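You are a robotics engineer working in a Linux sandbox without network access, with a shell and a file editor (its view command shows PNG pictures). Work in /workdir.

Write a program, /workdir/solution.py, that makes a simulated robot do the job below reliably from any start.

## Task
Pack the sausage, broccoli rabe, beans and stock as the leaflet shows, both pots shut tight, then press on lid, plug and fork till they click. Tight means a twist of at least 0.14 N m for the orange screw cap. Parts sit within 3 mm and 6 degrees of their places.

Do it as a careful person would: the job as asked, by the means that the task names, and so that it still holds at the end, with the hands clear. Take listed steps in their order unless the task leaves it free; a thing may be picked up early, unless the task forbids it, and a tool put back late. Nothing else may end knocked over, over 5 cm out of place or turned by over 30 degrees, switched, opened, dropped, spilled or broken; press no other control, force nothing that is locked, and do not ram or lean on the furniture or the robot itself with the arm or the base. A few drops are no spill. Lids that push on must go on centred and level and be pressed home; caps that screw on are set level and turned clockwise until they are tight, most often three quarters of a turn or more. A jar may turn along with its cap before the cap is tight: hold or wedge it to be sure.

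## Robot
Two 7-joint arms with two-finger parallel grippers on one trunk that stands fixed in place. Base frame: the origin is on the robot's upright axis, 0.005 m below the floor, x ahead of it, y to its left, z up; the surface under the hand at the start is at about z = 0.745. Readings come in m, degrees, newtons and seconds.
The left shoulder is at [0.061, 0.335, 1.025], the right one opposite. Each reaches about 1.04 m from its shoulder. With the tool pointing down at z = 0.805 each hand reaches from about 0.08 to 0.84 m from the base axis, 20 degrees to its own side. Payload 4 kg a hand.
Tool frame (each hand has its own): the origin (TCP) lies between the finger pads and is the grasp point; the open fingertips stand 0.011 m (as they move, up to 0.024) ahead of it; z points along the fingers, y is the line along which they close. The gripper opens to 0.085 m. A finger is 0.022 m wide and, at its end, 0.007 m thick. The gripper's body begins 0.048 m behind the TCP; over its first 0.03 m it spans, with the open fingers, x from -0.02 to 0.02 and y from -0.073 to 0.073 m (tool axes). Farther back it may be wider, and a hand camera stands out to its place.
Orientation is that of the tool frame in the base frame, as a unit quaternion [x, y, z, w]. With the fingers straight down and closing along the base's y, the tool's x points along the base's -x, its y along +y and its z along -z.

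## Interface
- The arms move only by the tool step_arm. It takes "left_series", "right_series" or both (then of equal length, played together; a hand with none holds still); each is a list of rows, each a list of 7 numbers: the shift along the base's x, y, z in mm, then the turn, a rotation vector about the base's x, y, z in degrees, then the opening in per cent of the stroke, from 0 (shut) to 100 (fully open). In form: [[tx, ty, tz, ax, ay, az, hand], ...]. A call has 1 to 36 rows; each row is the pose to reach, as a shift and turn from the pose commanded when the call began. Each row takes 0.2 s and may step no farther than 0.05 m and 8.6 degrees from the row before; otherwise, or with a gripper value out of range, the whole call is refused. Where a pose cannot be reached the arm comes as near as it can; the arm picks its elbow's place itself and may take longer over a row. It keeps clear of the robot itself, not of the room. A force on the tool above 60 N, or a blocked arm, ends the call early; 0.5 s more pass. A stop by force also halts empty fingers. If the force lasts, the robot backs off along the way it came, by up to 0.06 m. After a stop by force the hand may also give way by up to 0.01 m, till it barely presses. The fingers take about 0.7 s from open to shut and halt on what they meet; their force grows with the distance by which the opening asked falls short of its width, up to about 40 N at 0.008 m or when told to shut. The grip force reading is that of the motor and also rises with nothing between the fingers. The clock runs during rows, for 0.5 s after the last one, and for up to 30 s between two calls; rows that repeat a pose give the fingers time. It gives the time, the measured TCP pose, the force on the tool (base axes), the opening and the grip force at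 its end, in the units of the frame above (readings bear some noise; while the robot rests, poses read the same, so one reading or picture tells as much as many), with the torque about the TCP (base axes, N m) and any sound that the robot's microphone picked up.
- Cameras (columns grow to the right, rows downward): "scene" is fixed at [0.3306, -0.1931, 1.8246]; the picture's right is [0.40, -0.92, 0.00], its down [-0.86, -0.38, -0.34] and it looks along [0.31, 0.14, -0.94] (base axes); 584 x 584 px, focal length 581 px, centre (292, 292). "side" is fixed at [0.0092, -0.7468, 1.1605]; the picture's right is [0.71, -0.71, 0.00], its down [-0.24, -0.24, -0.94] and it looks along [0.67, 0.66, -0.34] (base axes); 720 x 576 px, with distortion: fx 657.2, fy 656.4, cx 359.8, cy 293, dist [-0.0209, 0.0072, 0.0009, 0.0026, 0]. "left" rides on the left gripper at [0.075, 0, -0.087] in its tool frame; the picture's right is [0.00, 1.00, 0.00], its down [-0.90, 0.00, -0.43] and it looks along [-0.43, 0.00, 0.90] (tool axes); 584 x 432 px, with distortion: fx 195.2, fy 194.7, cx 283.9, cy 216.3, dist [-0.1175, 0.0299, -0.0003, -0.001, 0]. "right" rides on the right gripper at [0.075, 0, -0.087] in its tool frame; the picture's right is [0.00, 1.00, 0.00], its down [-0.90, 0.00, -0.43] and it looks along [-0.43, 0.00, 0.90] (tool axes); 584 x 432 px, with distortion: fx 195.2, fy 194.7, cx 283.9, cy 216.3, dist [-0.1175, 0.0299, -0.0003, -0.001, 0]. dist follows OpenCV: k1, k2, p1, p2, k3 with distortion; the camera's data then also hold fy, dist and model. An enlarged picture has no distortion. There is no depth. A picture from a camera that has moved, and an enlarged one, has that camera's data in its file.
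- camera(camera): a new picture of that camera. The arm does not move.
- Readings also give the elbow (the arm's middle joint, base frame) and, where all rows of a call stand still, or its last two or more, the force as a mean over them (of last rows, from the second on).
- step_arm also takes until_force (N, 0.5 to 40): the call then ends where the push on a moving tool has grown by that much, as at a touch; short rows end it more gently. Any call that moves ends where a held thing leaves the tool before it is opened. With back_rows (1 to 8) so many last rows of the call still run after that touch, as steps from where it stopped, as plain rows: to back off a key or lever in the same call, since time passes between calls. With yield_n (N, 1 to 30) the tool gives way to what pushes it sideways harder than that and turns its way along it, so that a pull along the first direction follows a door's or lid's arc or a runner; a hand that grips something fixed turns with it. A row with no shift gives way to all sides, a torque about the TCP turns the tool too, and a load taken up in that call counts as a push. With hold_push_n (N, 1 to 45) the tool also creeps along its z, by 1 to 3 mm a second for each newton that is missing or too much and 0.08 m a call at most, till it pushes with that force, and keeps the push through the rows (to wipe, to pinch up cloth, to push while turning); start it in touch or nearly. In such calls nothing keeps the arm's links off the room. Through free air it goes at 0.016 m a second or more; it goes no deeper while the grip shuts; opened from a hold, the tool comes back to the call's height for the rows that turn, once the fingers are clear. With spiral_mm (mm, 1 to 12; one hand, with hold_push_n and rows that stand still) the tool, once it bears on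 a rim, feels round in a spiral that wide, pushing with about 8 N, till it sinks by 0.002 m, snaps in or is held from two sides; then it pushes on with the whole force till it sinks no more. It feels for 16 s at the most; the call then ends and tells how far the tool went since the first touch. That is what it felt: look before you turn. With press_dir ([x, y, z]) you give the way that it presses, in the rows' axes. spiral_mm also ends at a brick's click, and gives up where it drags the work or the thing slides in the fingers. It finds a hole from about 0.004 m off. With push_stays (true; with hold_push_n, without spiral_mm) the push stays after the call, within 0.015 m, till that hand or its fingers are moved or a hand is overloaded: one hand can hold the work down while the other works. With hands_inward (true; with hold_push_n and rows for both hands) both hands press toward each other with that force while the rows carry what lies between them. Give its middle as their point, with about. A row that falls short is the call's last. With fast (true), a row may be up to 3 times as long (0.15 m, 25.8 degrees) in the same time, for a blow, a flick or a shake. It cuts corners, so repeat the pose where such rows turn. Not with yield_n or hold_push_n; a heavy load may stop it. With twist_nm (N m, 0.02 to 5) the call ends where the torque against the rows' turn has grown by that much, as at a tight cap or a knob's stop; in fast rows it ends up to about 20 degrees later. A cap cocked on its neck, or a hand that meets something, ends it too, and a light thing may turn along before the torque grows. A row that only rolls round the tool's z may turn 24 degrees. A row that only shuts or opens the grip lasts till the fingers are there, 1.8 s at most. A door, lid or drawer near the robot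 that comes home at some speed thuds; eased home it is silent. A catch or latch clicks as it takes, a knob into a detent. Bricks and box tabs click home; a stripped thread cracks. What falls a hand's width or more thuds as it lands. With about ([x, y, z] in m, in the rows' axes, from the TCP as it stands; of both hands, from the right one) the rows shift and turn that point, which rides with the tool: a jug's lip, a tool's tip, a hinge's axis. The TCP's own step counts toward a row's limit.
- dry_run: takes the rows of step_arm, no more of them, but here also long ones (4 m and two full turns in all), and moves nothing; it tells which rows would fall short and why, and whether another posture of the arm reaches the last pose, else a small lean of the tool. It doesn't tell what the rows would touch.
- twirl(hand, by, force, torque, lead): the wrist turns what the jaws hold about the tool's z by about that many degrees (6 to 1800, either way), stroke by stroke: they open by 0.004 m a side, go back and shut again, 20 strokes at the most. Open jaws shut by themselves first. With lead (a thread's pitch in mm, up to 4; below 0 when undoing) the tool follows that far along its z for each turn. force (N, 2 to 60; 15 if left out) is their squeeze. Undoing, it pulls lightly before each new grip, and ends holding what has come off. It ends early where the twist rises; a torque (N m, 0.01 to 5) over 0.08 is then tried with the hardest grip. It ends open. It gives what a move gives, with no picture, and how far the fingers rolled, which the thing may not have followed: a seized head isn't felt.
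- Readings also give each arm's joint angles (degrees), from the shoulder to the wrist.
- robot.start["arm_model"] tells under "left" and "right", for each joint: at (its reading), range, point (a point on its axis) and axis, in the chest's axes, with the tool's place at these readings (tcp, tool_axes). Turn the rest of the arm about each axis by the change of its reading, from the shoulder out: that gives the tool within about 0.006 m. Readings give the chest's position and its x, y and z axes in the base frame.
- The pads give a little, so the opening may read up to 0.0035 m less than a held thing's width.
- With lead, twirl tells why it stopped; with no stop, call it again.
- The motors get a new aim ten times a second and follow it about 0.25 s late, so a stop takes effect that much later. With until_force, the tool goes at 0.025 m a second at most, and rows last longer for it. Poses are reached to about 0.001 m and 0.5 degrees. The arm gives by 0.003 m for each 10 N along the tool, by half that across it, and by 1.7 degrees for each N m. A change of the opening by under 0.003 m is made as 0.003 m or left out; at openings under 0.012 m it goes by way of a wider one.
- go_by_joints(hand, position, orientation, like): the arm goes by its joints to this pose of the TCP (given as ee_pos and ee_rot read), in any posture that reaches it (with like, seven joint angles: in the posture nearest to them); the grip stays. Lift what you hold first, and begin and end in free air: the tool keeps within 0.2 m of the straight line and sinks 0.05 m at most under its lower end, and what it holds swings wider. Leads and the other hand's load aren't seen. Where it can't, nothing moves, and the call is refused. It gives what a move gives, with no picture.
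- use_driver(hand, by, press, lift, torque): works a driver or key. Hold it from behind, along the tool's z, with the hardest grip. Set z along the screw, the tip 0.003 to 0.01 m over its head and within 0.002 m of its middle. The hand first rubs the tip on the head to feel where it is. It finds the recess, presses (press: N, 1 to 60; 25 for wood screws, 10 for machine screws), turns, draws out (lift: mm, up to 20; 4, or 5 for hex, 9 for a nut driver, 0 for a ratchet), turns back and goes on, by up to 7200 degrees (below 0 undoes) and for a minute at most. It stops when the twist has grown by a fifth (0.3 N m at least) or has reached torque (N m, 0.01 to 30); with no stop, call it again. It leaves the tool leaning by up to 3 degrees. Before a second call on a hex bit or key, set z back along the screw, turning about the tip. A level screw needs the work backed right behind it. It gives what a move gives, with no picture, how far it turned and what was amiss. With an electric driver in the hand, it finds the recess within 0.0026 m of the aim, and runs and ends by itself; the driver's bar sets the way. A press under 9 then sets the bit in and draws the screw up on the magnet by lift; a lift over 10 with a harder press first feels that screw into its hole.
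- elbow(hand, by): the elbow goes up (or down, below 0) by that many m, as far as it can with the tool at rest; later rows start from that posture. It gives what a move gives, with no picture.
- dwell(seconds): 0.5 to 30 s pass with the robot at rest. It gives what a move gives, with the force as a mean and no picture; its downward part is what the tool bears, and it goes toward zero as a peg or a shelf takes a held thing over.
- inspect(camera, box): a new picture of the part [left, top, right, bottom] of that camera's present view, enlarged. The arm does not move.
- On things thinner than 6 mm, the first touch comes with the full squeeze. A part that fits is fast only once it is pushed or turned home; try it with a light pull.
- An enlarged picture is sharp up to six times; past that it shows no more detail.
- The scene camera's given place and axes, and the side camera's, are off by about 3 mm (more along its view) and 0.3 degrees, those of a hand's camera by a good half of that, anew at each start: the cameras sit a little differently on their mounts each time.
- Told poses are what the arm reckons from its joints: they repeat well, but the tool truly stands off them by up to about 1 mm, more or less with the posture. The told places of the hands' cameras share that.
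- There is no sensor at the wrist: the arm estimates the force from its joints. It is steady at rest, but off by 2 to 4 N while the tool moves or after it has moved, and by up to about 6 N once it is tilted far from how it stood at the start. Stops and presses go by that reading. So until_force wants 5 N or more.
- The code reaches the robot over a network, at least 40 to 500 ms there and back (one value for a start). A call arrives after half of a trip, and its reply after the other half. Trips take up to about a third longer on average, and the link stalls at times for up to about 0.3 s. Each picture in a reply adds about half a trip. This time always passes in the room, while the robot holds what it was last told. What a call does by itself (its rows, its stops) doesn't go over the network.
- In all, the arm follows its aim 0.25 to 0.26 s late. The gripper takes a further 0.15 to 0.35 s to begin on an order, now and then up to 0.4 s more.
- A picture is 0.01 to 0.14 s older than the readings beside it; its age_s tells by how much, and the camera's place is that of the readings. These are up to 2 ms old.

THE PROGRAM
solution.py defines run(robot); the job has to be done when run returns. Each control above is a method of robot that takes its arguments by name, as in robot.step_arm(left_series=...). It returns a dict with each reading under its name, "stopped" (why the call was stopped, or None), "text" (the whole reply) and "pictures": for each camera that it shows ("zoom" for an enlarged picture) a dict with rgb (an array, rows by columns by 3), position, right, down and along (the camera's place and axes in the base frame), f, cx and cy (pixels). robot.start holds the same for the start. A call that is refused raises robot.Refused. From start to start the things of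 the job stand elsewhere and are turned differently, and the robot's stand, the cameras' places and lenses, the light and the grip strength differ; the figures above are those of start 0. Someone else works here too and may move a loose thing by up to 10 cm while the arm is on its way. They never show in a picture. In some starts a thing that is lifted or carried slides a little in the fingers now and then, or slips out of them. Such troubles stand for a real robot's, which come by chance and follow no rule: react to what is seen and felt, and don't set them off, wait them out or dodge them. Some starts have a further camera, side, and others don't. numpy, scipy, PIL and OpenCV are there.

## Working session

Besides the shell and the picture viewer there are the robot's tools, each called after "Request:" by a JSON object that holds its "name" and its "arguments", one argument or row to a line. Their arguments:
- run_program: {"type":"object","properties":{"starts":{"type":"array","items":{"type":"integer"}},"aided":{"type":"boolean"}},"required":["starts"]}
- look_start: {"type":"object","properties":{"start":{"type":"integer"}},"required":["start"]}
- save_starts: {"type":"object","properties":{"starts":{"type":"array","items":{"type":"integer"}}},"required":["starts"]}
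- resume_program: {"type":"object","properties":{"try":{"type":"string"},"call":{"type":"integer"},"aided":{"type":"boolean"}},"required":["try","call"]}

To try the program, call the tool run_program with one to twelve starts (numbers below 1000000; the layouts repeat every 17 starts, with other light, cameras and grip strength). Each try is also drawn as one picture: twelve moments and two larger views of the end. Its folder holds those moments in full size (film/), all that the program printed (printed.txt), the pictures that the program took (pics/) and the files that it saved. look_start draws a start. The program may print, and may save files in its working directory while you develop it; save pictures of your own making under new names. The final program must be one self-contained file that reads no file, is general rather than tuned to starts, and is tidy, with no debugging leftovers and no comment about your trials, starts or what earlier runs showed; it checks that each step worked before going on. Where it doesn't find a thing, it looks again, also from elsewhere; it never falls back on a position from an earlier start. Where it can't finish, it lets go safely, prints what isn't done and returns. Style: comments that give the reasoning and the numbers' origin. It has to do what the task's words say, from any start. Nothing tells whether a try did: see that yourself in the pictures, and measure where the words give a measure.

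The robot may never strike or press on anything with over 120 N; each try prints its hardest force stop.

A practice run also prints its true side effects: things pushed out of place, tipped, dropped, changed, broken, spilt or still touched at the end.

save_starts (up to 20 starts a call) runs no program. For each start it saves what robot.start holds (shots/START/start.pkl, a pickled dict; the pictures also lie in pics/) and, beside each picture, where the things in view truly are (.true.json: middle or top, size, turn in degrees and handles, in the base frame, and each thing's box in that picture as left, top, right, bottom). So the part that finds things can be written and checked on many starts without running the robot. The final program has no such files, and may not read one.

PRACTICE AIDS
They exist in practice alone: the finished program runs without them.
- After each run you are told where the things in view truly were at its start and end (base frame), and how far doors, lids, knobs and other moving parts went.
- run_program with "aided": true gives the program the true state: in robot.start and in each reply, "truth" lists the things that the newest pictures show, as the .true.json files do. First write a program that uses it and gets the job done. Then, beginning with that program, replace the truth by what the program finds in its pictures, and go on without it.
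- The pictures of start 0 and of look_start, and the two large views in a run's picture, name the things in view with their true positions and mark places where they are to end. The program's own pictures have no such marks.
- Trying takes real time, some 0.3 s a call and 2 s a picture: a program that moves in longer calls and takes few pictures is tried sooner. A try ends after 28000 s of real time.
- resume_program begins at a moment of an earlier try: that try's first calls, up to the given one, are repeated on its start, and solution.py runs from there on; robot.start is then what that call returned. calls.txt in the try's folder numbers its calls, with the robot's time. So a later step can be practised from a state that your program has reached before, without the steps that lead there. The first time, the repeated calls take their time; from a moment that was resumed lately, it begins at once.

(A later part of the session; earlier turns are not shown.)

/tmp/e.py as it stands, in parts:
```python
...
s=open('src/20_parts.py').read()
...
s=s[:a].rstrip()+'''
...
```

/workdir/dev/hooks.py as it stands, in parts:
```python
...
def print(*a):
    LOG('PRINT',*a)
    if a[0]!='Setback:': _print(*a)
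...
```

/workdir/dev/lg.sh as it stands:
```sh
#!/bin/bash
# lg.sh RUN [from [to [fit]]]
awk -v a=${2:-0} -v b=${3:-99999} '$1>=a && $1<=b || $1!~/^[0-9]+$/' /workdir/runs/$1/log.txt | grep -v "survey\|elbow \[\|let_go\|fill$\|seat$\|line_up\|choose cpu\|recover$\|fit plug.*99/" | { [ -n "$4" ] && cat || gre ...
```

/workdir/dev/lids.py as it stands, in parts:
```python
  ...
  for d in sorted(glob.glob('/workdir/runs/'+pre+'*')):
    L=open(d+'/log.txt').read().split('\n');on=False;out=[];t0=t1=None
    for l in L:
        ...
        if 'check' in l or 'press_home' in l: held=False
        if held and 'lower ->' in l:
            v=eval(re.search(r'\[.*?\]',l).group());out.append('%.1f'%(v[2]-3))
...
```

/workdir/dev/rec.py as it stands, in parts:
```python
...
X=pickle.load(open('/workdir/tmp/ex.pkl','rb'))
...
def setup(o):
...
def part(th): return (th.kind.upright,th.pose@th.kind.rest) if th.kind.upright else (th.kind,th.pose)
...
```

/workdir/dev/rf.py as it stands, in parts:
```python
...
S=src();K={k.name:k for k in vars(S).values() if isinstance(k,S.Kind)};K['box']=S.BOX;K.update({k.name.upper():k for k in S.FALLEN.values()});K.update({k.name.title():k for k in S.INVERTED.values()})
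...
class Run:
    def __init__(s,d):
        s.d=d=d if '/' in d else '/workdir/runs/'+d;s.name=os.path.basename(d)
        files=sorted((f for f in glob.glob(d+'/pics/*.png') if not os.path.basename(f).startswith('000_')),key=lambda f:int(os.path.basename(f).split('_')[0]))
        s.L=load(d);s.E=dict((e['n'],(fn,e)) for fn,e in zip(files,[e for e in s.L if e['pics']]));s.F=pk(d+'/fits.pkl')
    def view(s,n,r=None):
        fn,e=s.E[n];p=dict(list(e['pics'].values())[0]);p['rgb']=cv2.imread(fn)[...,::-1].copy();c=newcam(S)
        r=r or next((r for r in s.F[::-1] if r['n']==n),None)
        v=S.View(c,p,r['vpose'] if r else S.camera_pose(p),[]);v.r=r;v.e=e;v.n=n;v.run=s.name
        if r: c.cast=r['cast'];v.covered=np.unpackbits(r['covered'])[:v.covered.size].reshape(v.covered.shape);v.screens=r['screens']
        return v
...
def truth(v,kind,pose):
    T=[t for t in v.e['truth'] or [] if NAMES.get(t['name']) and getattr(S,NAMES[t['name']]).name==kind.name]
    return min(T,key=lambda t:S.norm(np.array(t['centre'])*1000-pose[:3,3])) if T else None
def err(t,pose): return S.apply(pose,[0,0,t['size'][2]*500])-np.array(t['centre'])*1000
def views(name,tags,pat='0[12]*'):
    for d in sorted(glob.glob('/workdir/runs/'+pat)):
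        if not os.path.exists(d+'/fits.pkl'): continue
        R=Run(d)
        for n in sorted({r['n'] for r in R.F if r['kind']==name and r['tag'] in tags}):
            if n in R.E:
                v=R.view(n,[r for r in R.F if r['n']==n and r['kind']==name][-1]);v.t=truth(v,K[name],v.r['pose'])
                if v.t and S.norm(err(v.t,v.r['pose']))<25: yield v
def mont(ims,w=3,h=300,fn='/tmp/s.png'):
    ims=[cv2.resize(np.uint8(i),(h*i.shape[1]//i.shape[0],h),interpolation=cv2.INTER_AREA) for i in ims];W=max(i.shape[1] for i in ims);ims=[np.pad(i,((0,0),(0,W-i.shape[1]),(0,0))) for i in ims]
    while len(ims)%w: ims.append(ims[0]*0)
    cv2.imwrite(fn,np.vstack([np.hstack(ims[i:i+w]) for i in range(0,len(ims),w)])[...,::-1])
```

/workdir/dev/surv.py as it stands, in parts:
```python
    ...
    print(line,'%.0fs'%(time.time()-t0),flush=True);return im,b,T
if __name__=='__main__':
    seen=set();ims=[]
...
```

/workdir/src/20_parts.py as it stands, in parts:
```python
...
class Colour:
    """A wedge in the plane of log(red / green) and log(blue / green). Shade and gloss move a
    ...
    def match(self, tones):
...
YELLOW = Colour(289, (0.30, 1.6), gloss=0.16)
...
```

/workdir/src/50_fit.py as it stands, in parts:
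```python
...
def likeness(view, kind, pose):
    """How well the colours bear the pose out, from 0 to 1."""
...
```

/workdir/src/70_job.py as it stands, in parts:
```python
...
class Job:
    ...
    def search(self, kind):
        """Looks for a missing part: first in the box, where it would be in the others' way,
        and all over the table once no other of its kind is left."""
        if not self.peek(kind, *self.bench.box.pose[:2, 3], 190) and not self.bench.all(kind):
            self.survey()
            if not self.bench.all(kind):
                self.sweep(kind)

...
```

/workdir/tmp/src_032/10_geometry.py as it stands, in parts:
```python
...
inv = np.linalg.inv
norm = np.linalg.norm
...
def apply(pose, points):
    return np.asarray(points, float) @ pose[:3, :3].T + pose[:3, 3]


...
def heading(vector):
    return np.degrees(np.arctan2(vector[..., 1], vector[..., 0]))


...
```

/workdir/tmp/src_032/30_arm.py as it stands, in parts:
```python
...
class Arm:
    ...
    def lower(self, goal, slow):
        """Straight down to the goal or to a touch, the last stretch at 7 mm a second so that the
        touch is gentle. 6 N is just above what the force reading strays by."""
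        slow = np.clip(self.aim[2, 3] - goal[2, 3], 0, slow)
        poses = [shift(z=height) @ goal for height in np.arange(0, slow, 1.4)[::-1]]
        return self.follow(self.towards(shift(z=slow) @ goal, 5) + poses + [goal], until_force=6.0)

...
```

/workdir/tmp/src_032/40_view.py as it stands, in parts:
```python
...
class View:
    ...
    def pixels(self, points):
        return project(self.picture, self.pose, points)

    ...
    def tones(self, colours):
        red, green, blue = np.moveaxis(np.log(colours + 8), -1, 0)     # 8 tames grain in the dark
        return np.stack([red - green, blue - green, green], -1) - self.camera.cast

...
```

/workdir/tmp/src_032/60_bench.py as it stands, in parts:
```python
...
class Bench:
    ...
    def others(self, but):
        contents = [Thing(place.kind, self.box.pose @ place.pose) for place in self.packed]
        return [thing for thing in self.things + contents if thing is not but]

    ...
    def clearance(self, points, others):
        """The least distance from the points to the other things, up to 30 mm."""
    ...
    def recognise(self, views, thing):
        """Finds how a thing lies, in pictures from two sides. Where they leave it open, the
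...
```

```bash
cd /workdir/dev; cat > lidm.py <<'E'
"""pairs of pictures (lid in hand, box through it) before each first landing"""
from rf import *
import re
def cases(pres=('024','025','026','027','028','029','03')):
 for pre in pres:
  for d in sorted(glob.glob('/workdir/runs/'+pre+'*')):
    if not os.path.exists(d+'/fits.pkl'): continue
    on=False;R=None
    for l in open(d+'/log.txt'):
        if '=====' in l: on='box lid' in l;held=False;a=b=None
        if not on: continue
        if 'pick ->' in l: held=True
        if held and 'fit box lid #' in l: a=int(re.search(r'#(\d+)',l).group(1))
        if held and 'fit box #' in l: b=int(re.search(r'#(\d+)',l).group(1))
        if held and 'lower ->' in l:
            held=False
            if a and b:
                R=R or Run(d);v=np.array(eval(re.search(r'\[.*?\]',l).group()))
                best=lambda n,k:max([r for r in R.F if r['n']==n and r['kind']==k],key=lambda r:r.get('sup',r.get('support',0)))
                yield R,R.view(a,[r for r in R.F if r['n']==a][0]),R.view(b,best(b,'box')),v
if __name__=='__main__':
  for R,va,vb,v in cases():
    ta,tb=truth(va,S.LID,va.r['pose']),truth(vb,S.BOX,vb.r['pose'])
    if not(ta and tb): continue
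    B=vb.r['pose'];s=np.sign(S.apply(S.inv(B),va.eye)[0]);A=B[:3,:3]*[s,s,1]
    ea,eb=err(ta,va.r['pose'])@A,err(tb,B)@A
    print('%-9s h%5.1f'%(R.name.replace('start',''),v[2]-3),'off',(eb-ea+v[:3]@A)[:2],'z %4.1f %4.1f'%(ea[2],eb[2]),'yaw %4.1f'%v[5],S.apply(S.inv(B),va.eye).round())
E
OMP_NUM_THREADS=1 python lidm.py | sort -k3 -n | awk '{$1=$1};1'
```

```text
024_1 h 0.4 off [0.6 0.8] z -0.1 -0.1 yaw 0.2 [ 35. 1. 246.]
032_301 h 0.4 off [ 0.4 -0.1] z 0.6 0.2 yaw 0.0 [ 77. 0. 222.]
034_314 h 0.4 off [-0.1 0.1] z -0.9 0.1 yaw -0.0 [ 77. 0. 223.]
027_209 h 0.5 off [1.8 0.6] z 0.3 0.9 yaw 0.1 [-75. -0. 220.]
032_309 h 0.5 off [0.3 0.6] z -0.3 -0.3 yaw 0.1 [ 76. 1. 222.]
026_6 h 0.6 off [ 0.6 -0.2] z 0.6 0.2 yaw 0.2 [ 75. -1. 224.]
032_306 h 0.6 off [0.4 0.5] z -0.5 0.2 yaw 0.0 [ 13. -1. 247.]
033_1 h 0.6 off [0.1 0. ] z 0.6 0.2 yaw -0.1 [ 36. 3. 247.]
033_5 h 0.6 off [-0.6 -0.1] z 0.7 1.6 yaw 0.0 [ 75. 1. 220.]
033_6 h 0.6 off [1.1 0. ] z 0.5 0.3 yaw 0.0 [ 74. -1. 224.]
034_311 h 0.6 off [-0.6 0.6] z 0.4 0.1 yaw -0.1 [-77. 1. 222.]
034_318 h 0.7 off [ 0.9 -0.5] z -1.1 -0.5 yaw -0.3 [ 73. -0. 220.]
027_201 h 0.8 off [-0.3 1. ] z 1.8 1.4 yaw -0.1 [ 0. 59. 225.]
027_204 h 0.8 off [-0.2 0. ] z 0.3 0.3 yaw 0.1 [ 13. 1. 247.]
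027_210 h 0.8 off [0.8 0.6] z -0.4 0.2 yaw -0.1 [ 75. 1. 220.]
032_302 h 0.8 off [ 0.2 -0.4] z -0.6 0.2 yaw 0.2 [ 77. 2. 220.]
033_0 h 0.8 off [ 0.1 -0. ] z -1.2 0.0 yaw -0.2 [ 13. -0. 248.]
034_319 h 0.8 off [1.2 0.5] z -0.9 -0.8 yaw 0.2 [ 74. 2. 216.]
024_7 h 0.9 off [-0.3 0.1] z -0.4 0.1 yaw 0.1 [ 76. 0. 223.]
032_303 h 0.9 off [-0.1 -0.2] z 0.2 1.0 yaw 0.0 [-54. 4. 232.]
033_8 h 0.9 off [0.4 0.6] z -1.1 -0.7 yaw -0.0 [ 75. 2. 223.]
034_316 h 0.9 off [-0.3 -0.6] z -0.0 0.8 yaw 0.2 [ 13. 2. 249.]
032_308 h 1.0 off [0.8 0.6] z -0.4 0.1 yaw 0.1 [ 79. 3. 223.]
032_310 h 1.0 off [0.2 0.5] z -0.2 -0.1 yaw -0.1 [-75. -2. 223.]
033_15 h 1.0 off [-0.1 -0.2] z 0.0 0.5 yaw -0.1 [-76. -1. 221.]
034_321 h 1.0 off [-0.2 -0.3] z -0.5 -0.4 yaw -0.2 [-77. -0. 220.]
034_322 h 1.0 off [-0.3 0.8] z -0.5 0.6 yaw -0.1 [ 73. -1. 216.]
024_11 h 1.1 off [0.4 0.2] z -0.2 -0.4 yaw -0.2 [ 77. 1. 223.]
025_1 h 1.1 off [0.4 0.4] z -0.1 -0.5 yaw -0.1 [ 35. 0. 245.]
027_200 h 1.1 off [0.8 0.9] z -1.2 -0.5 yaw 0.1 [ 76. 2. 221.]
026_9 h 1.2 off [-0.1 0.5] z -0.2 -0.1 yaw 0.1 [ 76. 2. 220.]
033_9 h 1.2 off [ 0.4 -0.5] z -0.4 0.0 yaw -0.2 [ 76. 3. 220.]
034_315 h 1.2 off [ 0.4 -0.5] z -1.1 -0.5 yaw -0.3 [ 74. 2. 222.]
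032_305 h 1.3 off [1. 0.3] z -0.3 0.4 yaw 0.0 [ 75. 0. 217.]
033_2 h 1.4 off [-0.1 0.7] z -0.7 -0.2 yaw 0.0 [ 74. -11. 219.]
034_320 h 1.4 off [-0.3 1. ] z 0.4 0.8 yaw 0.1 [ 1. 57. 222.]
027_205 h 1.5 off [1.2 0.7] z 0.3 -0.0 yaw 0.1 [ 35. -1. 246.]
032_303 h 3.4 off [-0.3 -5. ] z 0.2 1.0 yaw -0.1 [ -3. 53. 221.]
033_14 h 3.7 off [-0.6 -0.4] z -0.2 0.7 yaw 0.2 [ -0. 60. 225.]
032_299 h 3.8 off [-0.3 -0.8] z -0.4 0.2 yaw -0.1 [ 0. -40. 235.]
033_12 h 3.8 off [2.1 0.1] z -0.7 0.3 yaw 0.2 [ 73. 2. 217.]
032_304 h 3.9 off [ 1.5 -0.8] z -0.2 -0.3 yaw -0.3 [-73. 1. 218.]
027_203 h 4.6 off [ 1.1 -0.6] z -0.8 -0.3 yaw 0.1 [ 76. 1. 221.]
026_13 h 4.8 off [-0.4 -0.6] z 1.5 -0.7 yaw -0.1 [ 77. 1. 223.]
034_313 h 4.8 off [ 1.5 -0.2] z -0.9 0.1 yaw -0.2 [ 74. 2. 221.]
034_312 h 5.1 off [0.7 1. ] z -0.5 0.6 yaw -0.0 [ 74. 2. 219.]
033_1 h 5.9 off [-0.3 -0.2] z 0.0 0.1 yaw -0.2 [ 35. 1. 246.]
026_14 h 6.4 off [-0.7 -1. ] z 0.0 0.8 yaw 0.2 [ -2. 60. 225.]
032_307 h 6.8 off [-0.7 -0.1] z 0.5 0.3 yaw -0.1 [ 34. 2. 239.]
034_317 h 6.9 off [ 0.6 -0.1] z -0.4 -0.4 yaw -0.1 [ 75. 1. 222.]
026_3 h 7.3 off [ 1.9 -0.4] z -0.2 0.3 yaw -0.2 [ 72. 0. 220.]
027_206 h 7.6 off [1. 0.8] z 0.4 0.6 yaw 0.1 [ 74. 0. 220.]
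034_313 h 8.2 off [ 0.3 -0.3] z -0.3 0.2 yaw 0.5 [ 70. 3. 222.]
032_300 h 8.3 off [ 0. -0.8] z -0.9 -0.9 yaw 0.2 [ 76. -1. 219.]
027_211 h 18.5 off [ 0. -0.6] z -0.2 0.6 yaw 0.1 [ 73. 2. 220.]
```

```bash
cd /workdir; cat build.sh; tail -22 dev/drops.py
```

```text
#!/bin/bash
cd /workdir
python - "$1" <<'P'
import glob,sys
s='\n\n\n'.join(open(f).read().strip('\n') for f in sorted(glob.glob('src/*.py')))+'\n'
if sys.argv[1]!='clean': s+='\n'+open('dev/spy.py').read()+open('dev/hooks.py').read()
if sys.argv[1]=='drop': s+=open('dev/drops.py').read()
open('solution.py','w').write(s);compile(s,'s','exec');print(s.count('\n'),'lines')
P
python -m pyflakes solution.py 2>/dev/null | head
    def persist(s,action,tries):
        if s.bench.overview and _ONLY:
            i=next((i for i,st in enumerate(STEPS) if any(p not in s.bench.packed for p in st)),None)
            if i is not None and i>max(_ONLY): raise Defeat('stop')
            if i is not None and i not in _ONLY: s.bench.packed+=STEPS[i];return
        try: _pe(s,action,min(tries,12))
        except Defeat:
            if not s.bench.overview: raise
            step=next(st for st in STEPS if any(p not in s.bench.packed for p in st));LOG('PRINT SKIP');s.recover()
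            if step[0].kind in (BEANS,LID): raise
            s.bench.packed+=[p for p in step if p not in s.bench.packed]
    _lu=Job.line_up
    def line_up(s,stance,place):
        P=_lu(s,stance,place)
        if place.kind is BUNDLE and place not in done:
            done.add(place)
            if rng[0].random()<_OFF:
                LOG('PRINT OFF');P=shift(*apply(turn(z=heading(s.bench.box.pose[:3,1])+rng[0].choice([0,180])+rng[0].uniform(-30,30)),[4,0,0]))@P
        return P
    Job.line_up=line_up;Job.travel=travel;Job.persist=persist
_SEED=4;_ONLY=(0,5,6,7);_OFF=0
_drops({'divider':0.25,'sausage':.4,'broccoli rabe':.4,'bean pot':.45,'stock pot':.45,'green lid':.8,'orange cap':.8,'box lid':.7,'plug':.7,'fork':.7})
```

```bash
cd /workdir/dev; ./lg.sh 034_start320 0 700 fit | grep -i "stock\|PRINT" | head -14 | cut -c1-120; echo; ./lg.sh 034_start322 0 800 fit | grep -i "stock\|PRINT\|peek" | grep -v "span 16\|2 span 8" | head -34 | cut -c1-120
```

```text
 66 fit rate stock pot #46 like 0.27 sup 0.15 score 0.18 err [356.9 524.8 1.0] tilt 0/0
 66 fit rate STOCK POT #47 like 0.48 sup 0.26 score 0.37 err [357.2 525.7 -0.4] tilt 91/0
 66 fit rate stock pot #48 like 0.41 sup 0.03 score 0.22 err [230.6 559.5 1.0] tilt 0/0
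 66 fit rate STOCK POT #49 like 0.36 sup 0.37 score 0.31 err [241.6 555.1 -0.4] tilt 91/0
 66 fit rate stock pot #50 like 0.25 sup 0.23 score 0.19 err [268.5 -194.1 1.0] tilt 0/0
 66 fit rate STOCK POT #51 like 0.35 sup 0.39 score 0.31 err [84.5 -324.5 -0.4] tilt 91/0
 66 fit rate stock pot #52 like 0.26 sup 0.24 score 0.19 err [77.7 -321.7 1.0] tilt 0/0
 66 fit rate STOCK POT #53 like 0.33 sup 0.36 score 0.28 err [261.8 -200.8 -0.4] tilt 91/0
 438 examine STOCK POT [840.9 393.3 732.0]
 461 fit stock pot #250 2 span 16 sup 0.19 d [1.8 4.6 -3.3 0 0 0] err [353.7 534.9 -2.3] tilt 0/0
 461 fit stock pot #250 2 span 16 sup 0.11 d [-3.7 0.2 -3.3 0 0 0] err [349.3 537.4 -2.2] tilt 0/0
 461 fit stock pot #250 2 span 16 sup 0.15 d [-3.9 0.8 -5.0 0 0 0] err [347.0 542.0 14.1] tilt 0/0
 461 fit stock pot #250 2 span 16 sup 0.1 d [-8.0 4.6 -2.7 0 0 0] err [338.9 547.9 34.3] tilt 0/0
 461 fit stock pot #250 2 span 16 sup 0.05 d [-7.4 5.8 -3.9 0 0 0] err [337.6 549.0 53.2] tilt 0/0

 72 fit rate stock pot #47 like 0.3 sup 0.12 score 0.19 err [-42.1 589.0 0.6] tilt 0/0
 72 fit rate STOCK POT #48 like 0.49 sup 0.33 score 0.41 err [-39.2 587.5 -0.8] tilt 91/0
 72 fit rate stock pot #49 like 0.42 sup 0.2 score 0.29 err [68.9 618.0 0.6] tilt 0/0
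 72 fit rate STOCK POT #50 like 0.44 sup 0.29 score 0.35 err [80.0 618.2 -0.8] tilt 91/0
 72 fit rate stock pot #51 like 0.25 sup 0.24 score 0.18 err [222.0 -268.0 0.6] tilt 0/0
 72 fit rate STOCK POT #52 like 0.32 sup 0.48 score 0.31 err [230.2 -267.4 -0.8] tilt 91/0
 72 fit rate stock pot #53 like 0.23 sup 0.14 score 0.15 err [-20.7 671.4 0.6] tilt 0/0
 72 fit rate STOCK POT #54 like 0.2 sup 0.41 score 0.18 err [190.1 -110.0 -0.8] tilt 91/0
 576 examine STOCK POT [377.9 646.4 742.6]
 588 PRINT Setback: the stock pot is not where it was seen
 603 fit rate stock pot #293 like 0.3 sup 0.13 score 0.19 err [-41.9 589.1 0.6] tilt 0/0
 603 fit rate STOCK POT #294 like 0.49 sup 0.34 score 0.42 err [-39.1 587.5 -0.8] tilt 91/0
 603 fit rate stock pot #295 like 0.42 sup 0.2 score 0.29 err [68.9 618.0 0.6] tilt 0/0
 603 fit rate STOCK POT #296 like 0.44 sup 0.29 score 0.35 err [80.0 618.3 -0.8] tilt 91/0
 603 fit rate stock pot #297 like 0.25 sup 0.21 score 0.18 err [222.0 -268.1 0.6] tilt 0/0
 603 fit rate STOCK POT #298 like 0.32 sup 0.37 score 0.28 err [230.2 -267.4 -0.8] tilt 91/0
 603 fit rate stock pot #299 like 0.15 sup 0.09 score 0.09 err [59.8 106.6 0.6] tilt 0/0
 603 fit rate STOCK POT #300 like 0.26 sup 0.42 score 0.24 err [61.0 101.5 -0.8] tilt 91/0
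 603 examine STOCK POT [377.9 646.4 742.6]
 618 PRINT Setback: the stock pot is not where it was seen
 632 fit rate stock pot #309 like 0.3 sup 0.13 score 0.19 err [-42.0 589.0 0.6] tilt 0/0
 632 fit rate STOCK POT #310 like 0.32 sup 0.37 score 0.28 err [230.2 -267.4 -0.8] tilt 91/0
 632 fit rate stock pot #311 like 0.42 sup 0.21 score 0.29 err [68.9 618.0 0.6] tilt 0/0
 632 fit rate STOCK POT #312 like 0.49 sup 0.33 score 0.41 err [-39.1 587.5 -0.8] tilt 91/0
 632 fit rate stock pot #313 like 0.25 sup 0.22 score 0.18 err [222.0 -268.1 0.6] tilt 0/0
 632 fit rate STOCK POT #314 like 0.44 sup 0.3 score 0.35 err [80.0 618.3 -0.8] tilt 91/0
 632 fit rate stock pot #315 like 0.23 sup 0.14 score 0.15 err [-20.7 671.8 0.6] tilt 0/0
 632 fit rate STOCK POT #316 like 0.27 sup 0.36 score 0.23 err [329.0 -74.7 -0.8] tilt 91/0
 632 fit rate stock pot #317 like 0 sup 0.04 score 0 err [-23.6 215.1 0.6] tilt 0/0
 632 fit rate STOCK POT #318 like 0.26 sup 0.43 score 0.24 err [61.0 101.5 -0.8] tilt 91/0
 632 examine stock pot [492.9 676.0 742.6]
 649 PRINT Setback: the stock pot is not where it was seen
 662 fit rate stock pot #327 like 0.28 sup 0.16 score 0.19 err [-41.3 589.2 0.6] tilt 0/0
 662 fit rate STOCK POT #328 like 0.49 sup 0.33 score 0.41 err [-39.2 587.5 -0.8] tilt 91/0
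```

```bash
cd /workdir/dev; cat > _t.py <<'E'
from rf import *
ims=[]
for d in sorted(glob.glob('/workdir/runs/034*')):
    R=Run(d)
    r=next(r for r in R.F if r['kind'].lower()=='stock pot')
    n=max(k for k,(fn,e) in R.E.items() if k<r['n'] and 'scene' in e['pics'])
    v=R.view(n);v.camera.cast=r['cast'] if hasattr(v,'camera') else None
    t=[t for t in v.e['truth'] if 'stock' in t['name']][0];c=np.array(t['centre'])*1000
    x,y=v.pixels((c+[0,0,7])[None])[0].round().astype(int)
    im=cv2.resize(v.picture['rgb'][y-22:y+22,x-22:x+22],None,fx=4,fy=4,interpolation=cv2.INTER_NEAREST);cv2.putText(im,R.name[-3:],(3,15),0,.5,(255,255,255),1);ims.append(im)
    T=v.tones(v.rgb[y-4:y+5,x-4:x+5]).reshape(-1,3);m=np.median(T,0)
    print(R.name,v.picture['rgb'][y,x],m.round(2).tolist(),'hue %.0f str %.2f match %.2f'%(S.heading(m)%360,S.norm(m[:2]),S.YELLOW.match(T).mean()))
mont(ims,6,176)
E
OMP_NUM_THREADS=1 python _t.py; sed -n '/def tones/,/^$/p;/def balance/,/^$/p' ../src/40_view.py
```

```text
034_start311 [223 164  63] [0.25, -0.82, 0.39] hue 287 str 0.86 match 1.00
034_start312 [201 168  52] [0.14, -0.99, 0.37] hue 278 str 1.00 match 0.26
034_start313 [227 173  93] [0.17, -0.49, 0.51] hue 289 str 0.52 match 1.00
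034_start314 [214 153  48] [0.32, -1.02, 0.28] hue 287 str 1.07 match 1.00
034_start315 [209 166  82] [0.21, -0.58, 0.44] hue 290 str 0.62 match 1.00
034_start316 [215 164  76] [0.22, -0.65, 0.51] hue 289 str 0.69 match 1.00
034_start317 [230 167  65] [0.26, -0.78, 0.43] hue 289 str 0.82 match 1.00
034_start318 [237 175  58] [0.24, -0.99, 0.46] hue 284 str 1.02 match 0.97
034_start319 [233 192 136] [0.11, -0.26, 0.85] hue 294 str 0.28 match 1.00
034_start320 [255 247 189] [0.0, -0.2, 0.55] hue 270 str 0.20 match 0.59
034_start321 [193 147  87] [0.2, -0.41, 0.33] hue 295 str 0.46 match 0.99
034_start322 [255 255 255] [-0.04, 0.08, 0.77] hue 118 str 0.09 match 0.00
    def tones(self, colours):
        red, green, blue = np.moveaxis(np.log(colours + 8), -1, 0)     # 8 tames grain in the dark
        return np.stack([red - green, blue - green, green], -1) - self.camera.cast

    def balance(self, view):
        """Takes this camera's colour cast and brightness from the table top, which is the bluest
        of the colours that fill much of a picture."""
        pixels = cv2.blur(view.rgb, (5, 5))[view.covered == 0][::23]
        offs = view.tones(pixels) - [-0.12, 0.08, 0]
```

View /tmp/s.png

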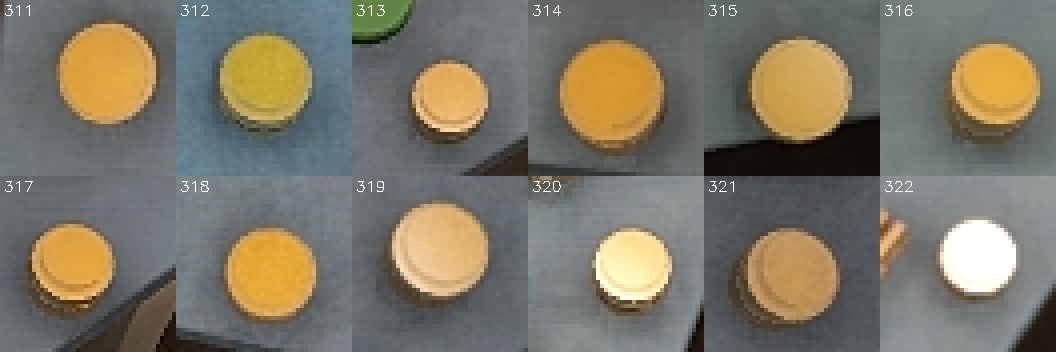

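```bash
cd /workdir/dev; cat rec.py mkex.py; sed -n 1,200p ../src/40_view.py | sed -n '/def cover/,/def tones/p'; ./lg.sh 034_start320 438 560 fit | grep -i "stock pot #\|pick\|examine" | awk '{if ($2!="fit" || $10>0.36) print}' | cut -c1-120 | head -20
```

```text
"""rec.py names [run filter]: Bench.recognise on the recorded pairs"""
from rf import *
import time
X=pickle.load(open('/workdir/tmp/ex.pkl','rb'))
def nm(k): return k.name.title() if k in S.INVERTED.values() else k.name.upper() if k.upright else k.name
def setup(o):
    b=S.Bench();b.level=o['level'];k=K[o['name']];b.packed=[S.PLACES[i] for i in o['packed']]
    b.things=[S.Thing(K[n],P) for n,P in o['things'] if not(n.lower()==o['name'] and S.apart(P,o['guess'])<35)]
    for t in o['all'] or []:
        if t['name']=='supper box' and S.apart(tpose(S,t),b.box.pose)>3: b.box.pose=tpose(S,t)
    if o['run'][:3]>='031':
        b.packed=[p for p in b.packed if p.kind not in(S.SAUSAGE,S.BUNDLE) or any(NAMES.get(t['name']) and getattr(S,NAMES[t['name']]) is p.kind and S.apart(tpose(S,t),b.box.pose@p.pose)<9 for t in o['all'])]
    th=S.Thing(k,o['guess']);b.things.append(th);vs=[]
    for w in o['views']:
        c=newcam(S);c.cast=w['cast'];v=S.View(c,dict(w['pic'],rgb=cv2.imread(w['fn'])[...,::-1].copy()),w['pose'],[S.apply(w['tool'],x) for x in S.hand_pieces(85)]);v.screens=b.screens(k);vs.append(v)
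    return b,th,vs
def part(th): return (th.kind.upright,th.pose@th.kind.rest) if th.kind.upright else (th.kind,th.pose)
def one(i):
    o=X[i];b,th,vs=setup(o);t0=time.time();T=o['T']
    try: b.recognise(vs,th)
    except S.Setback: return i,bool(T),'lost (%s)'%(T and T['tilt']),None,time.time()-t0
    k,P=part(th);e=S.norm(err(T,P)) if T else 99;t=S.tilt(P);tt=T['tilt'] if T else -1;d=abs(t-tt)
    if k in(S.DIVIDER,S.FORK): d=min(d,abs(180-t-tt))
    if k is S.SAUSAGE: d=0
    if k is S.BUNDLE: d=max(d-18,0)
    return i,e>(4.5 if k is S.BUNDLE else 3.5) or d>6,'%s z%.0f e%.0f t%.0f/%d'%(nm(th.kind)[:3],th.pose[2,3]-b.level,e,t,tt),(nm(th.kind),th.pose),time.time()-t0
def pic(i,r):
    b,th,vs=setup(X[i]);o=[]
    for v in vs:
        im=draw(S,v,K[r[0]],r[1]) if r else v.picture['rgb'].copy();T=X[i]['T'];C=np.array(T['centre'])*1000 if T else th.pose[:3,3]
        h=(np.ptp(th.kind.points)*.6+15)*v.picture['f']/S.norm(v.eye-C);im=cv2.resize(cv2.getRectSubPix(im,(int(2*h),)*2,tuple(map(float,v.pixels(C[None])[0]))),(200,200),interpolation=cv2.INTER_AREA);cv2.putText(im,str(i),(2,14),0,.5,(255,255,0),1);o.append(im)
    return o
if __name__=='__main__':
    import multiprocessing as mp
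    a=sys.argv[1].split(',');I=[i for i,o in enumerate(X) if any(o['name'].startswith(n) or n==str(i) for n in a) and o['run'].startswith(tuple(sys.argv[2:]) or '')]
    R=mp.Pool(2).map(one,I,1);ims=[]
    for i,bad,s,r,t in R:
        if bad or str(i) in a: print(i,X[i]['run'],s,end=' | ');ims+=pic(i,r)
    print('\nbad',sum(r[1] for r in R),'of',len(R),'cpu %.1f'%np.mean([r[4] for r in R]))
    if ims: mont(ims[:32],8,160)
"""collects all examine calls into /workdir/tmp/ex.pkl"""
from rf import *
out=[];seen=set()
for d in sorted(glob.glob('/workdir/runs/0*')):
    if not os.path.exists(d+'/bench.pkl') or int(os.path.basename(d)[:3])<26: continue
    R=Run(d);B=pk(d+'/bench.pkl')
    for n in sorted({r['n'] for r in R.F if r['tag']=='examine'}):
        rs=[r for r in R.F if r['n']==n];r=rs[0];name=r['kind'].lower()
        if n not in R.E: continue
        v=R.view(n,r);m=max(k for k in R.E if k<n);t=v.e['reading']['time_s']
        fn,e=R.E[m];p=list(e['pics'].values())[0];u=R.view(m,dict(r,vpose=S.camera_pose(p)@S.inv(S.camera_pose(v.picture))@v.pose))
        T=truth(v,K[name],r['guess'])
        if T and S.norm(err(T,r['guess'])[:2])>65: T=None
        key=(R.name,name,T and (T['tilt']//4,tuple(np.int32(np.array(T['centre'])*125))) or tuple(np.int32(r['guess'][:2,3]/30)))
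        if key in seen: continue
        seen.add(key);b=([b for b in B if t-1<=b['t']<t+40] or [b for b in B if b['t']<t][::-1] or B)[0];vs=[]
        for w,k in((u,m),(v,n)):
            fn,e=R.E[k];side=e['args']['camera'];rd=e['reading'];P=S.shift(*np.array(rd[side+'_ee_pos'])*1000);P[:3,:3]=S.Rotation.from_quat(rd[side+'_ee_rot']).as_matrix()
            vs.append(dict(fn=fn,pic={a:x for a,x in w.picture.items() if a!='rgb'},tool=P,cast=r['cast']))
        E=S.inv(vs[1]['tool'])@v.pose@S.inv(S.camera_pose(v.picture))@vs[1]['tool']
        for w in vs: w['pose']=w['tool']@E@S.inv(w['tool'])@S.camera_pose(w['pic'])
        out.append(dict(run=R.name.replace('_start','/'),t=t,name=name,guess=r['guess'],T=T,all=v.e['truth'],views=vs,level=b['level'],things=b['things'],packed=b['packed']))
pickle.dump(out,open('/workdir/tmp/ex.pkl','wb'))
import collections;print(collections.Counter((o['name'],bool(o['T'])) for o in out))
    def cover(self, kind, pose):
        """Leaves a thing out of all that is sought in this picture from now on, but not where
        other things may lie on it."""
        if kind not in (BOX, BOARD, RACK):
            self.covered |= cv2.dilate(np.uint8(figure(kind, pose, self.paint)[0]),
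                                       np.ones((3, 3), np.uint8))

    def keep_to_table(self, level):
        """Leaves out what lies over 40 mm beyond the blue table top, such as other tables."""
        blue = np.uint8(BLUE.match(self.tones(cv2.blur(self.rgb, (5, 5)))) > 0.5)
        blue = cv2.morphologyEx(blue, cv2.MORPH_OPEN, np.ones((7, 7), np.uint8))
        _, labels, stats, _ = cv2.connectedComponentsWithStats(blue)
        areas = np.r_[0, stats[1:, cv2.CC_STAT_AREA]]
        self.table = np.zeros_like(blue)
        if areas.any():
            hull = cv2.convexHull(cv2.findNonZero(np.uint8(areas[labels] > areas.max() / 20)))
            margin = 40 * self.picture["f"] / (self.eye[2] - level)
            cv2.polylines(cv2.fillConvexPoly(self.table, hull, 1), [hull], True, 1, int(2 * margin))


class Camera:
    """The scene camera, or the one on an arm's hand."""

    def __init__(self, robot, name, arm=None):
        self.robot, self.name, self.arm = robot, name, arm
        self.lens = robot.start["pictures"][name]
        self.mount = inv(self.carrier) @ camera_pose(self.lens)
        self.stood = self.carrier       # the carrier's pose at the last picture
        self.error = np.eye(4)          # takes the told place to the true one, in carrier axes
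        self.cast = np.zeros(3)

    @property
    def carrier(self):
        return self.arm.pose if self.arm else np.eye(4)

    def look(self, points=None, margin=0.0):
        """A new picture; with points, one enlarged round them."""
        if points is None:
            picture = self.robot.camera(camera=self.name)["pictures"][self.name]
        else:
            pose = self.carrier @ self.mount
            size = np.array(np.shape(self.lens["rgb"])[1::-1])
            pixels = np.clip(project(self.lens, pose, points), 0, size)
            border = 2 * margin * self.lens["f"] / norm(points.mean(0) - pose[:3, 3])
            share = np.clip(((np.ptp(pixels, axis=0) + border) / size).max(), 1 / 6, 1)
            corner = np.clip((pixels.min(0) + pixels.max(0) - share * size) / 2,
                             0, (1 - share) * size)
            box = [int(edge) for edge in (*corner, *(corner + share * size))]
            picture = self.robot.inspect(camera=self.name, box=box)["pictures"]["zoom"]
        # The picture is newer than the last reading, so it tells better where the hand rests.
        self.stood = camera_pose(picture) @ inv(self.mount)
        covers = hand_pieces(self.arm.gap) if self.arm else []
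        return View(self, picture, self.stood @ self.error @ self.mount,
                    [apply(self.stood, piece) for piece in covers])

    def balance(self, view):
        """Takes this camera's colour cast and brightness from the table top, which is the bluest
        of the colours that fill much of a picture."""
        pixels = cv2.blur(view.rgb, (5, 5))[view.covered == 0][::23]
        offs = view.tones(pixels) - [-0.12, 0.08, 0]

        def like(off):
            return offs[norm(offs[:, :2] - off[:2], axis=1) < 0.035]

        common = [off for off in offs[::29] if len(like(off)) > 0.04 * len(offs)]
        off = max(common or offs[:1], key=lambda off: off[1] - off[0])
        for _ in range(5):
            off = np.median(like(off), axis=0)
        self.cast = self.cast + off
 438 examine STOCK POT [840.9 393.3 732.0]
 461 fit STOCK POT #250 2 span 8 sup 0.39 d [-5.2 1.6 7.9 0.2 0.6 -7.8] err [342.6 539.5 -2.5] tilt 99/0
 461 fit STOCK POT #250 2 span 8 sup 0.38 d [-0.7 -0.6 8.4 0.3 0.5 2.2] err [342.4 539.4 -1.9] tilt 99/0
 461 examine -> STOCK POT z 0.18 err [344.8 538.3 -0.2] tilt 91/0
 461 pick ===== bean pot right cost 1.99 [14.1 500.0 777.2 0 0 -2.1] [8.3 687.6 781.0 0 0 26.4]
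 499 pick -> gap 50.5 F 17.9 cost 2.01 [14.3 500.3 777.4 0 0 -2.6] drop 0
 524 pick ===== STOCK POT left cost 14.58 [5.3 775.3 766.1 -9.8 -17.4 150.6] [-51.9 659.8 755.8 -2.6 -71.0 -2.1]
 550 pick -> gap 45.2 F 37.0 cost 8.01 [5.5 772.5 766.0 -9.9 -17.5 150.5] drop 0
```

```bash
cd /workdir/dev; OMP_NUM_THREADS=1 python mkex.py; cat > _t.py <<'E'
from rec import *
def two(i):
    o=X[i];b,th,vs=setup(o);T=o['T'];got=[]
    cr=S.credible
    def c(views,kind,pose,support,least):
        r=cr(views,kind,pose,support,least)
        if r: got.append((support,np.mean([S.likeness(v,kind,pose) for v in views])))
        return r
    S.credible=c
    try: b.recognise(vs,th)
    except S.Setback: return None
    finally: S.credible=cr
    k,P=part(th);s=max(got,key=sum)
    return i,o['name'][:5],bool(T) and S.norm(err(T,P))<8,round(float(s[0]),2),round(float(s[1]),2),round(b.clearance(S.apply(th.pose,th.kind.shell),b.others(th)))
import multiprocessing as mp
R=[r for r in mp.Pool(2).map(two,range(len(X)),1) if r]
print(len(R))
for r in sorted(R,key=lambda r:r[3]):
    if r[3]<0.62 or not r[2]: print(*r,end=' | ')
E
OMP_NUM_THREADS=1 timeout 570 python _t.py
```

```text
Counter({('broccoli rabe', True): 131, ('divider', True): 100, ('sausage', True): 37, ('plug', True): 35, ('fork', True): 27, ('orange cap', True): 25, ('box lid', True): 19, ('stock pot', True): 16, ('bean pot', True): 16, ('green lid', True): 16, ('sausage', False): 14, ('orange cap', False): 8, ('bean pot', False): 5, ('stock pot', False): 4, ('green lid', False): 3, ('divider', False): 1, ('fork', False): 1})
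Still running in the background as job /tmp/bash_jobs.1000/c958471e0b84 (pid 13110).
```

```bash
cd /workdir/dev; cat > _t.py <<'E'
from rf import *
import re,collections
T=collections.defaultdict(list);F=collections.defaultdict(list)
for d in sorted(glob.glob('/workdir/runs/03[1-4]*')):
    cur=None
    for l in open(d+'/log.txt'):
        m=re.match(r' *\d+ +examine (\w[\w ]*?) \[',l)
        if m: cur=m.group(1).lower();fs=[];continue
        m=re.search(r'fit ([\w ]+) #\d+ 2 span \d+ sup ([\d.]+).*err (\[.*?\])',l)
        if cur and m and m.group(1).lower()==cur: fs.append((float(m.group(2)),S.norm(eval(m.group(3)))))
        if cur and ('examine ->' in l or 'PRINT' in l):
            g=[s for s,e in fs if e<6]
            if g: T[cur].append(max(g))
            elif fs: F[cur].append(max(fs)[0])
            cur=None
for k in T: print(k,len(T[k]),sorted(T[k])[:7],'false',sorted(F[k])[-4:])
M=[]
for v in views('stock pot',['measure'],'0[23]*'):
    x,y=v.pixels(S.apply(v.r['pose'],[[0,0,29]]))[0].round().astype(int)
    t=v.tones(v.rgb[y-40:y+40,x-40:x+40]).reshape(-1,3);m=np.median(t,0)
    M.append((round(float(S.norm(m[:2])),2),int(S.heading(m)%360),round(float(S.YELLOW.match(t).mean()),1),round(float(S.Colour(282,(.3,1.6),gloss=.16,aside=.055).match(t).mean()),1)))
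print(len(M),[m for m in sorted(M) if min(m[2:])<1 or m[0]<.5], np.percentile([m[:2] for m in M],[0,50,100],axis=0).T)
E
OMP_NUM_THREADS=1 timeout 570 python _t.py
```

```text
broccoli rabe 89 [0.53, 0.53, 0.55, 0.55, 0.56, 0.56, 0.57] false []
stock pot 16 [0.32, 0.37, 0.37, 0.4, 0.41, 0.46, 0.54] false [0.39, 0.82, 0.94, 0.96]
bean pot 11 [0.62, 0.62, 0.67, 0.69, 0.71, 0.77, 0.82] false [0.47, 0.5, 0.5, 0.51]
orange cap 25 [0.64, 0.67, 0.68, 0.7, 0.7, 0.72, 0.72] false [0.96, 0.96, 1.0, 1.0]
green lid 14 [0.77, 0.89, 0.91, 0.93, 0.94, 0.94, 0.95] false [0.76, 0.88]
sausage 6 [0.96, 0.97, 0.97, 0.98, 1.0, 1.0] false []
fork 22 [0.56, 0.59, 0.86, 0.9, 0.91, 0.94, 0.94] false []
box lid 19 [0.7, 0.7, 0.74, 0.81, 0.83, 0.83, 0.83] false []
divider 9 [0.82, 0.85, 0.86, 0.88, 0.9, 0.91, 0.92] false []
plug 40 [0.73, 0.81, 0.81, 0.82, 0.82, 0.82, 0.82] false []
97 [(0.23, 305, 0.6, 0.7), (0.31, 297, 0.8, 0.8), (0.36, 299, 0.8, 0.9), (0.38, 298, 0.8, 0.9), (0.39, 297, 0.8, 1.0), (0.43, 296, 0.9, 1.0), (0.47, 294, 1.0, 1.0), (0.47, 296, 0.9, 1.0), (0.48, 296, 0.8, 0.8), (0.49, 294, 0.9, 1.0), (0.49, 295, 0.8, 0.8), (0.5, 295, 0.9, 0.9), (0.5, 295, 0.9, 0.9), (0.51, 297, 0.8, 0.8), (0.53, 293, 0.9, 0.9), (0.53, 294, 0.9, 0.9), (0.53, 294, 1.0, 0.9), (0.53, 295, 0.9, 0.9), (0.54, 296, 0.9, 0.7), (1.1, 283, 0.9, 1.0), (1.1, 283, 0.9, 1.0), (1.11, 283, 0.9, 1.0), (1.15, 283, 0.9, 1.0), (1.17, 282, 0.8, 1.0), (1.17, 283, 0.9, 1.0), (1.17, 283, 0.9, 1.0), (1.17, 283, 0.9, 1.0), (1.17, 283, 0.9, 1.0), (1.19, 283, 0.9, 1.0), (1.19, 283, 0.9, 1.0), (1.2, 283, 0.8, 1.0), (1.2, 283, 0.9, 1.0), (1.21, 282, 0.8, 1.0), (1.21, 282, 0.8, 1.0), (1.21, 282, 0.8, 1.0), (1.21, 282, 0.8, 1.0), (1.21, 283, 0.9, 1.0), (1.21, 283, 0.9, 1.0), (1.22, 282, 0.8, 1.0), (1.22, 282, 0.8, 1.0), (1.22, 282, 0.8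, 1.0), (1.22, 282, 0.8, 1.0), (1.22, 283, 0.9, 1.0), (1.23, 283, 0.8, 1.0), (1.23, 283, 0.8, 1.0), (1.23, 283, 0.9, 1.0), (1.24, 282, 0.7, 1.0), (1.25, 283, 0.9, 1.0)] [[  0.2   0.8   1.2]
 [282.  288.  305. ]]
```

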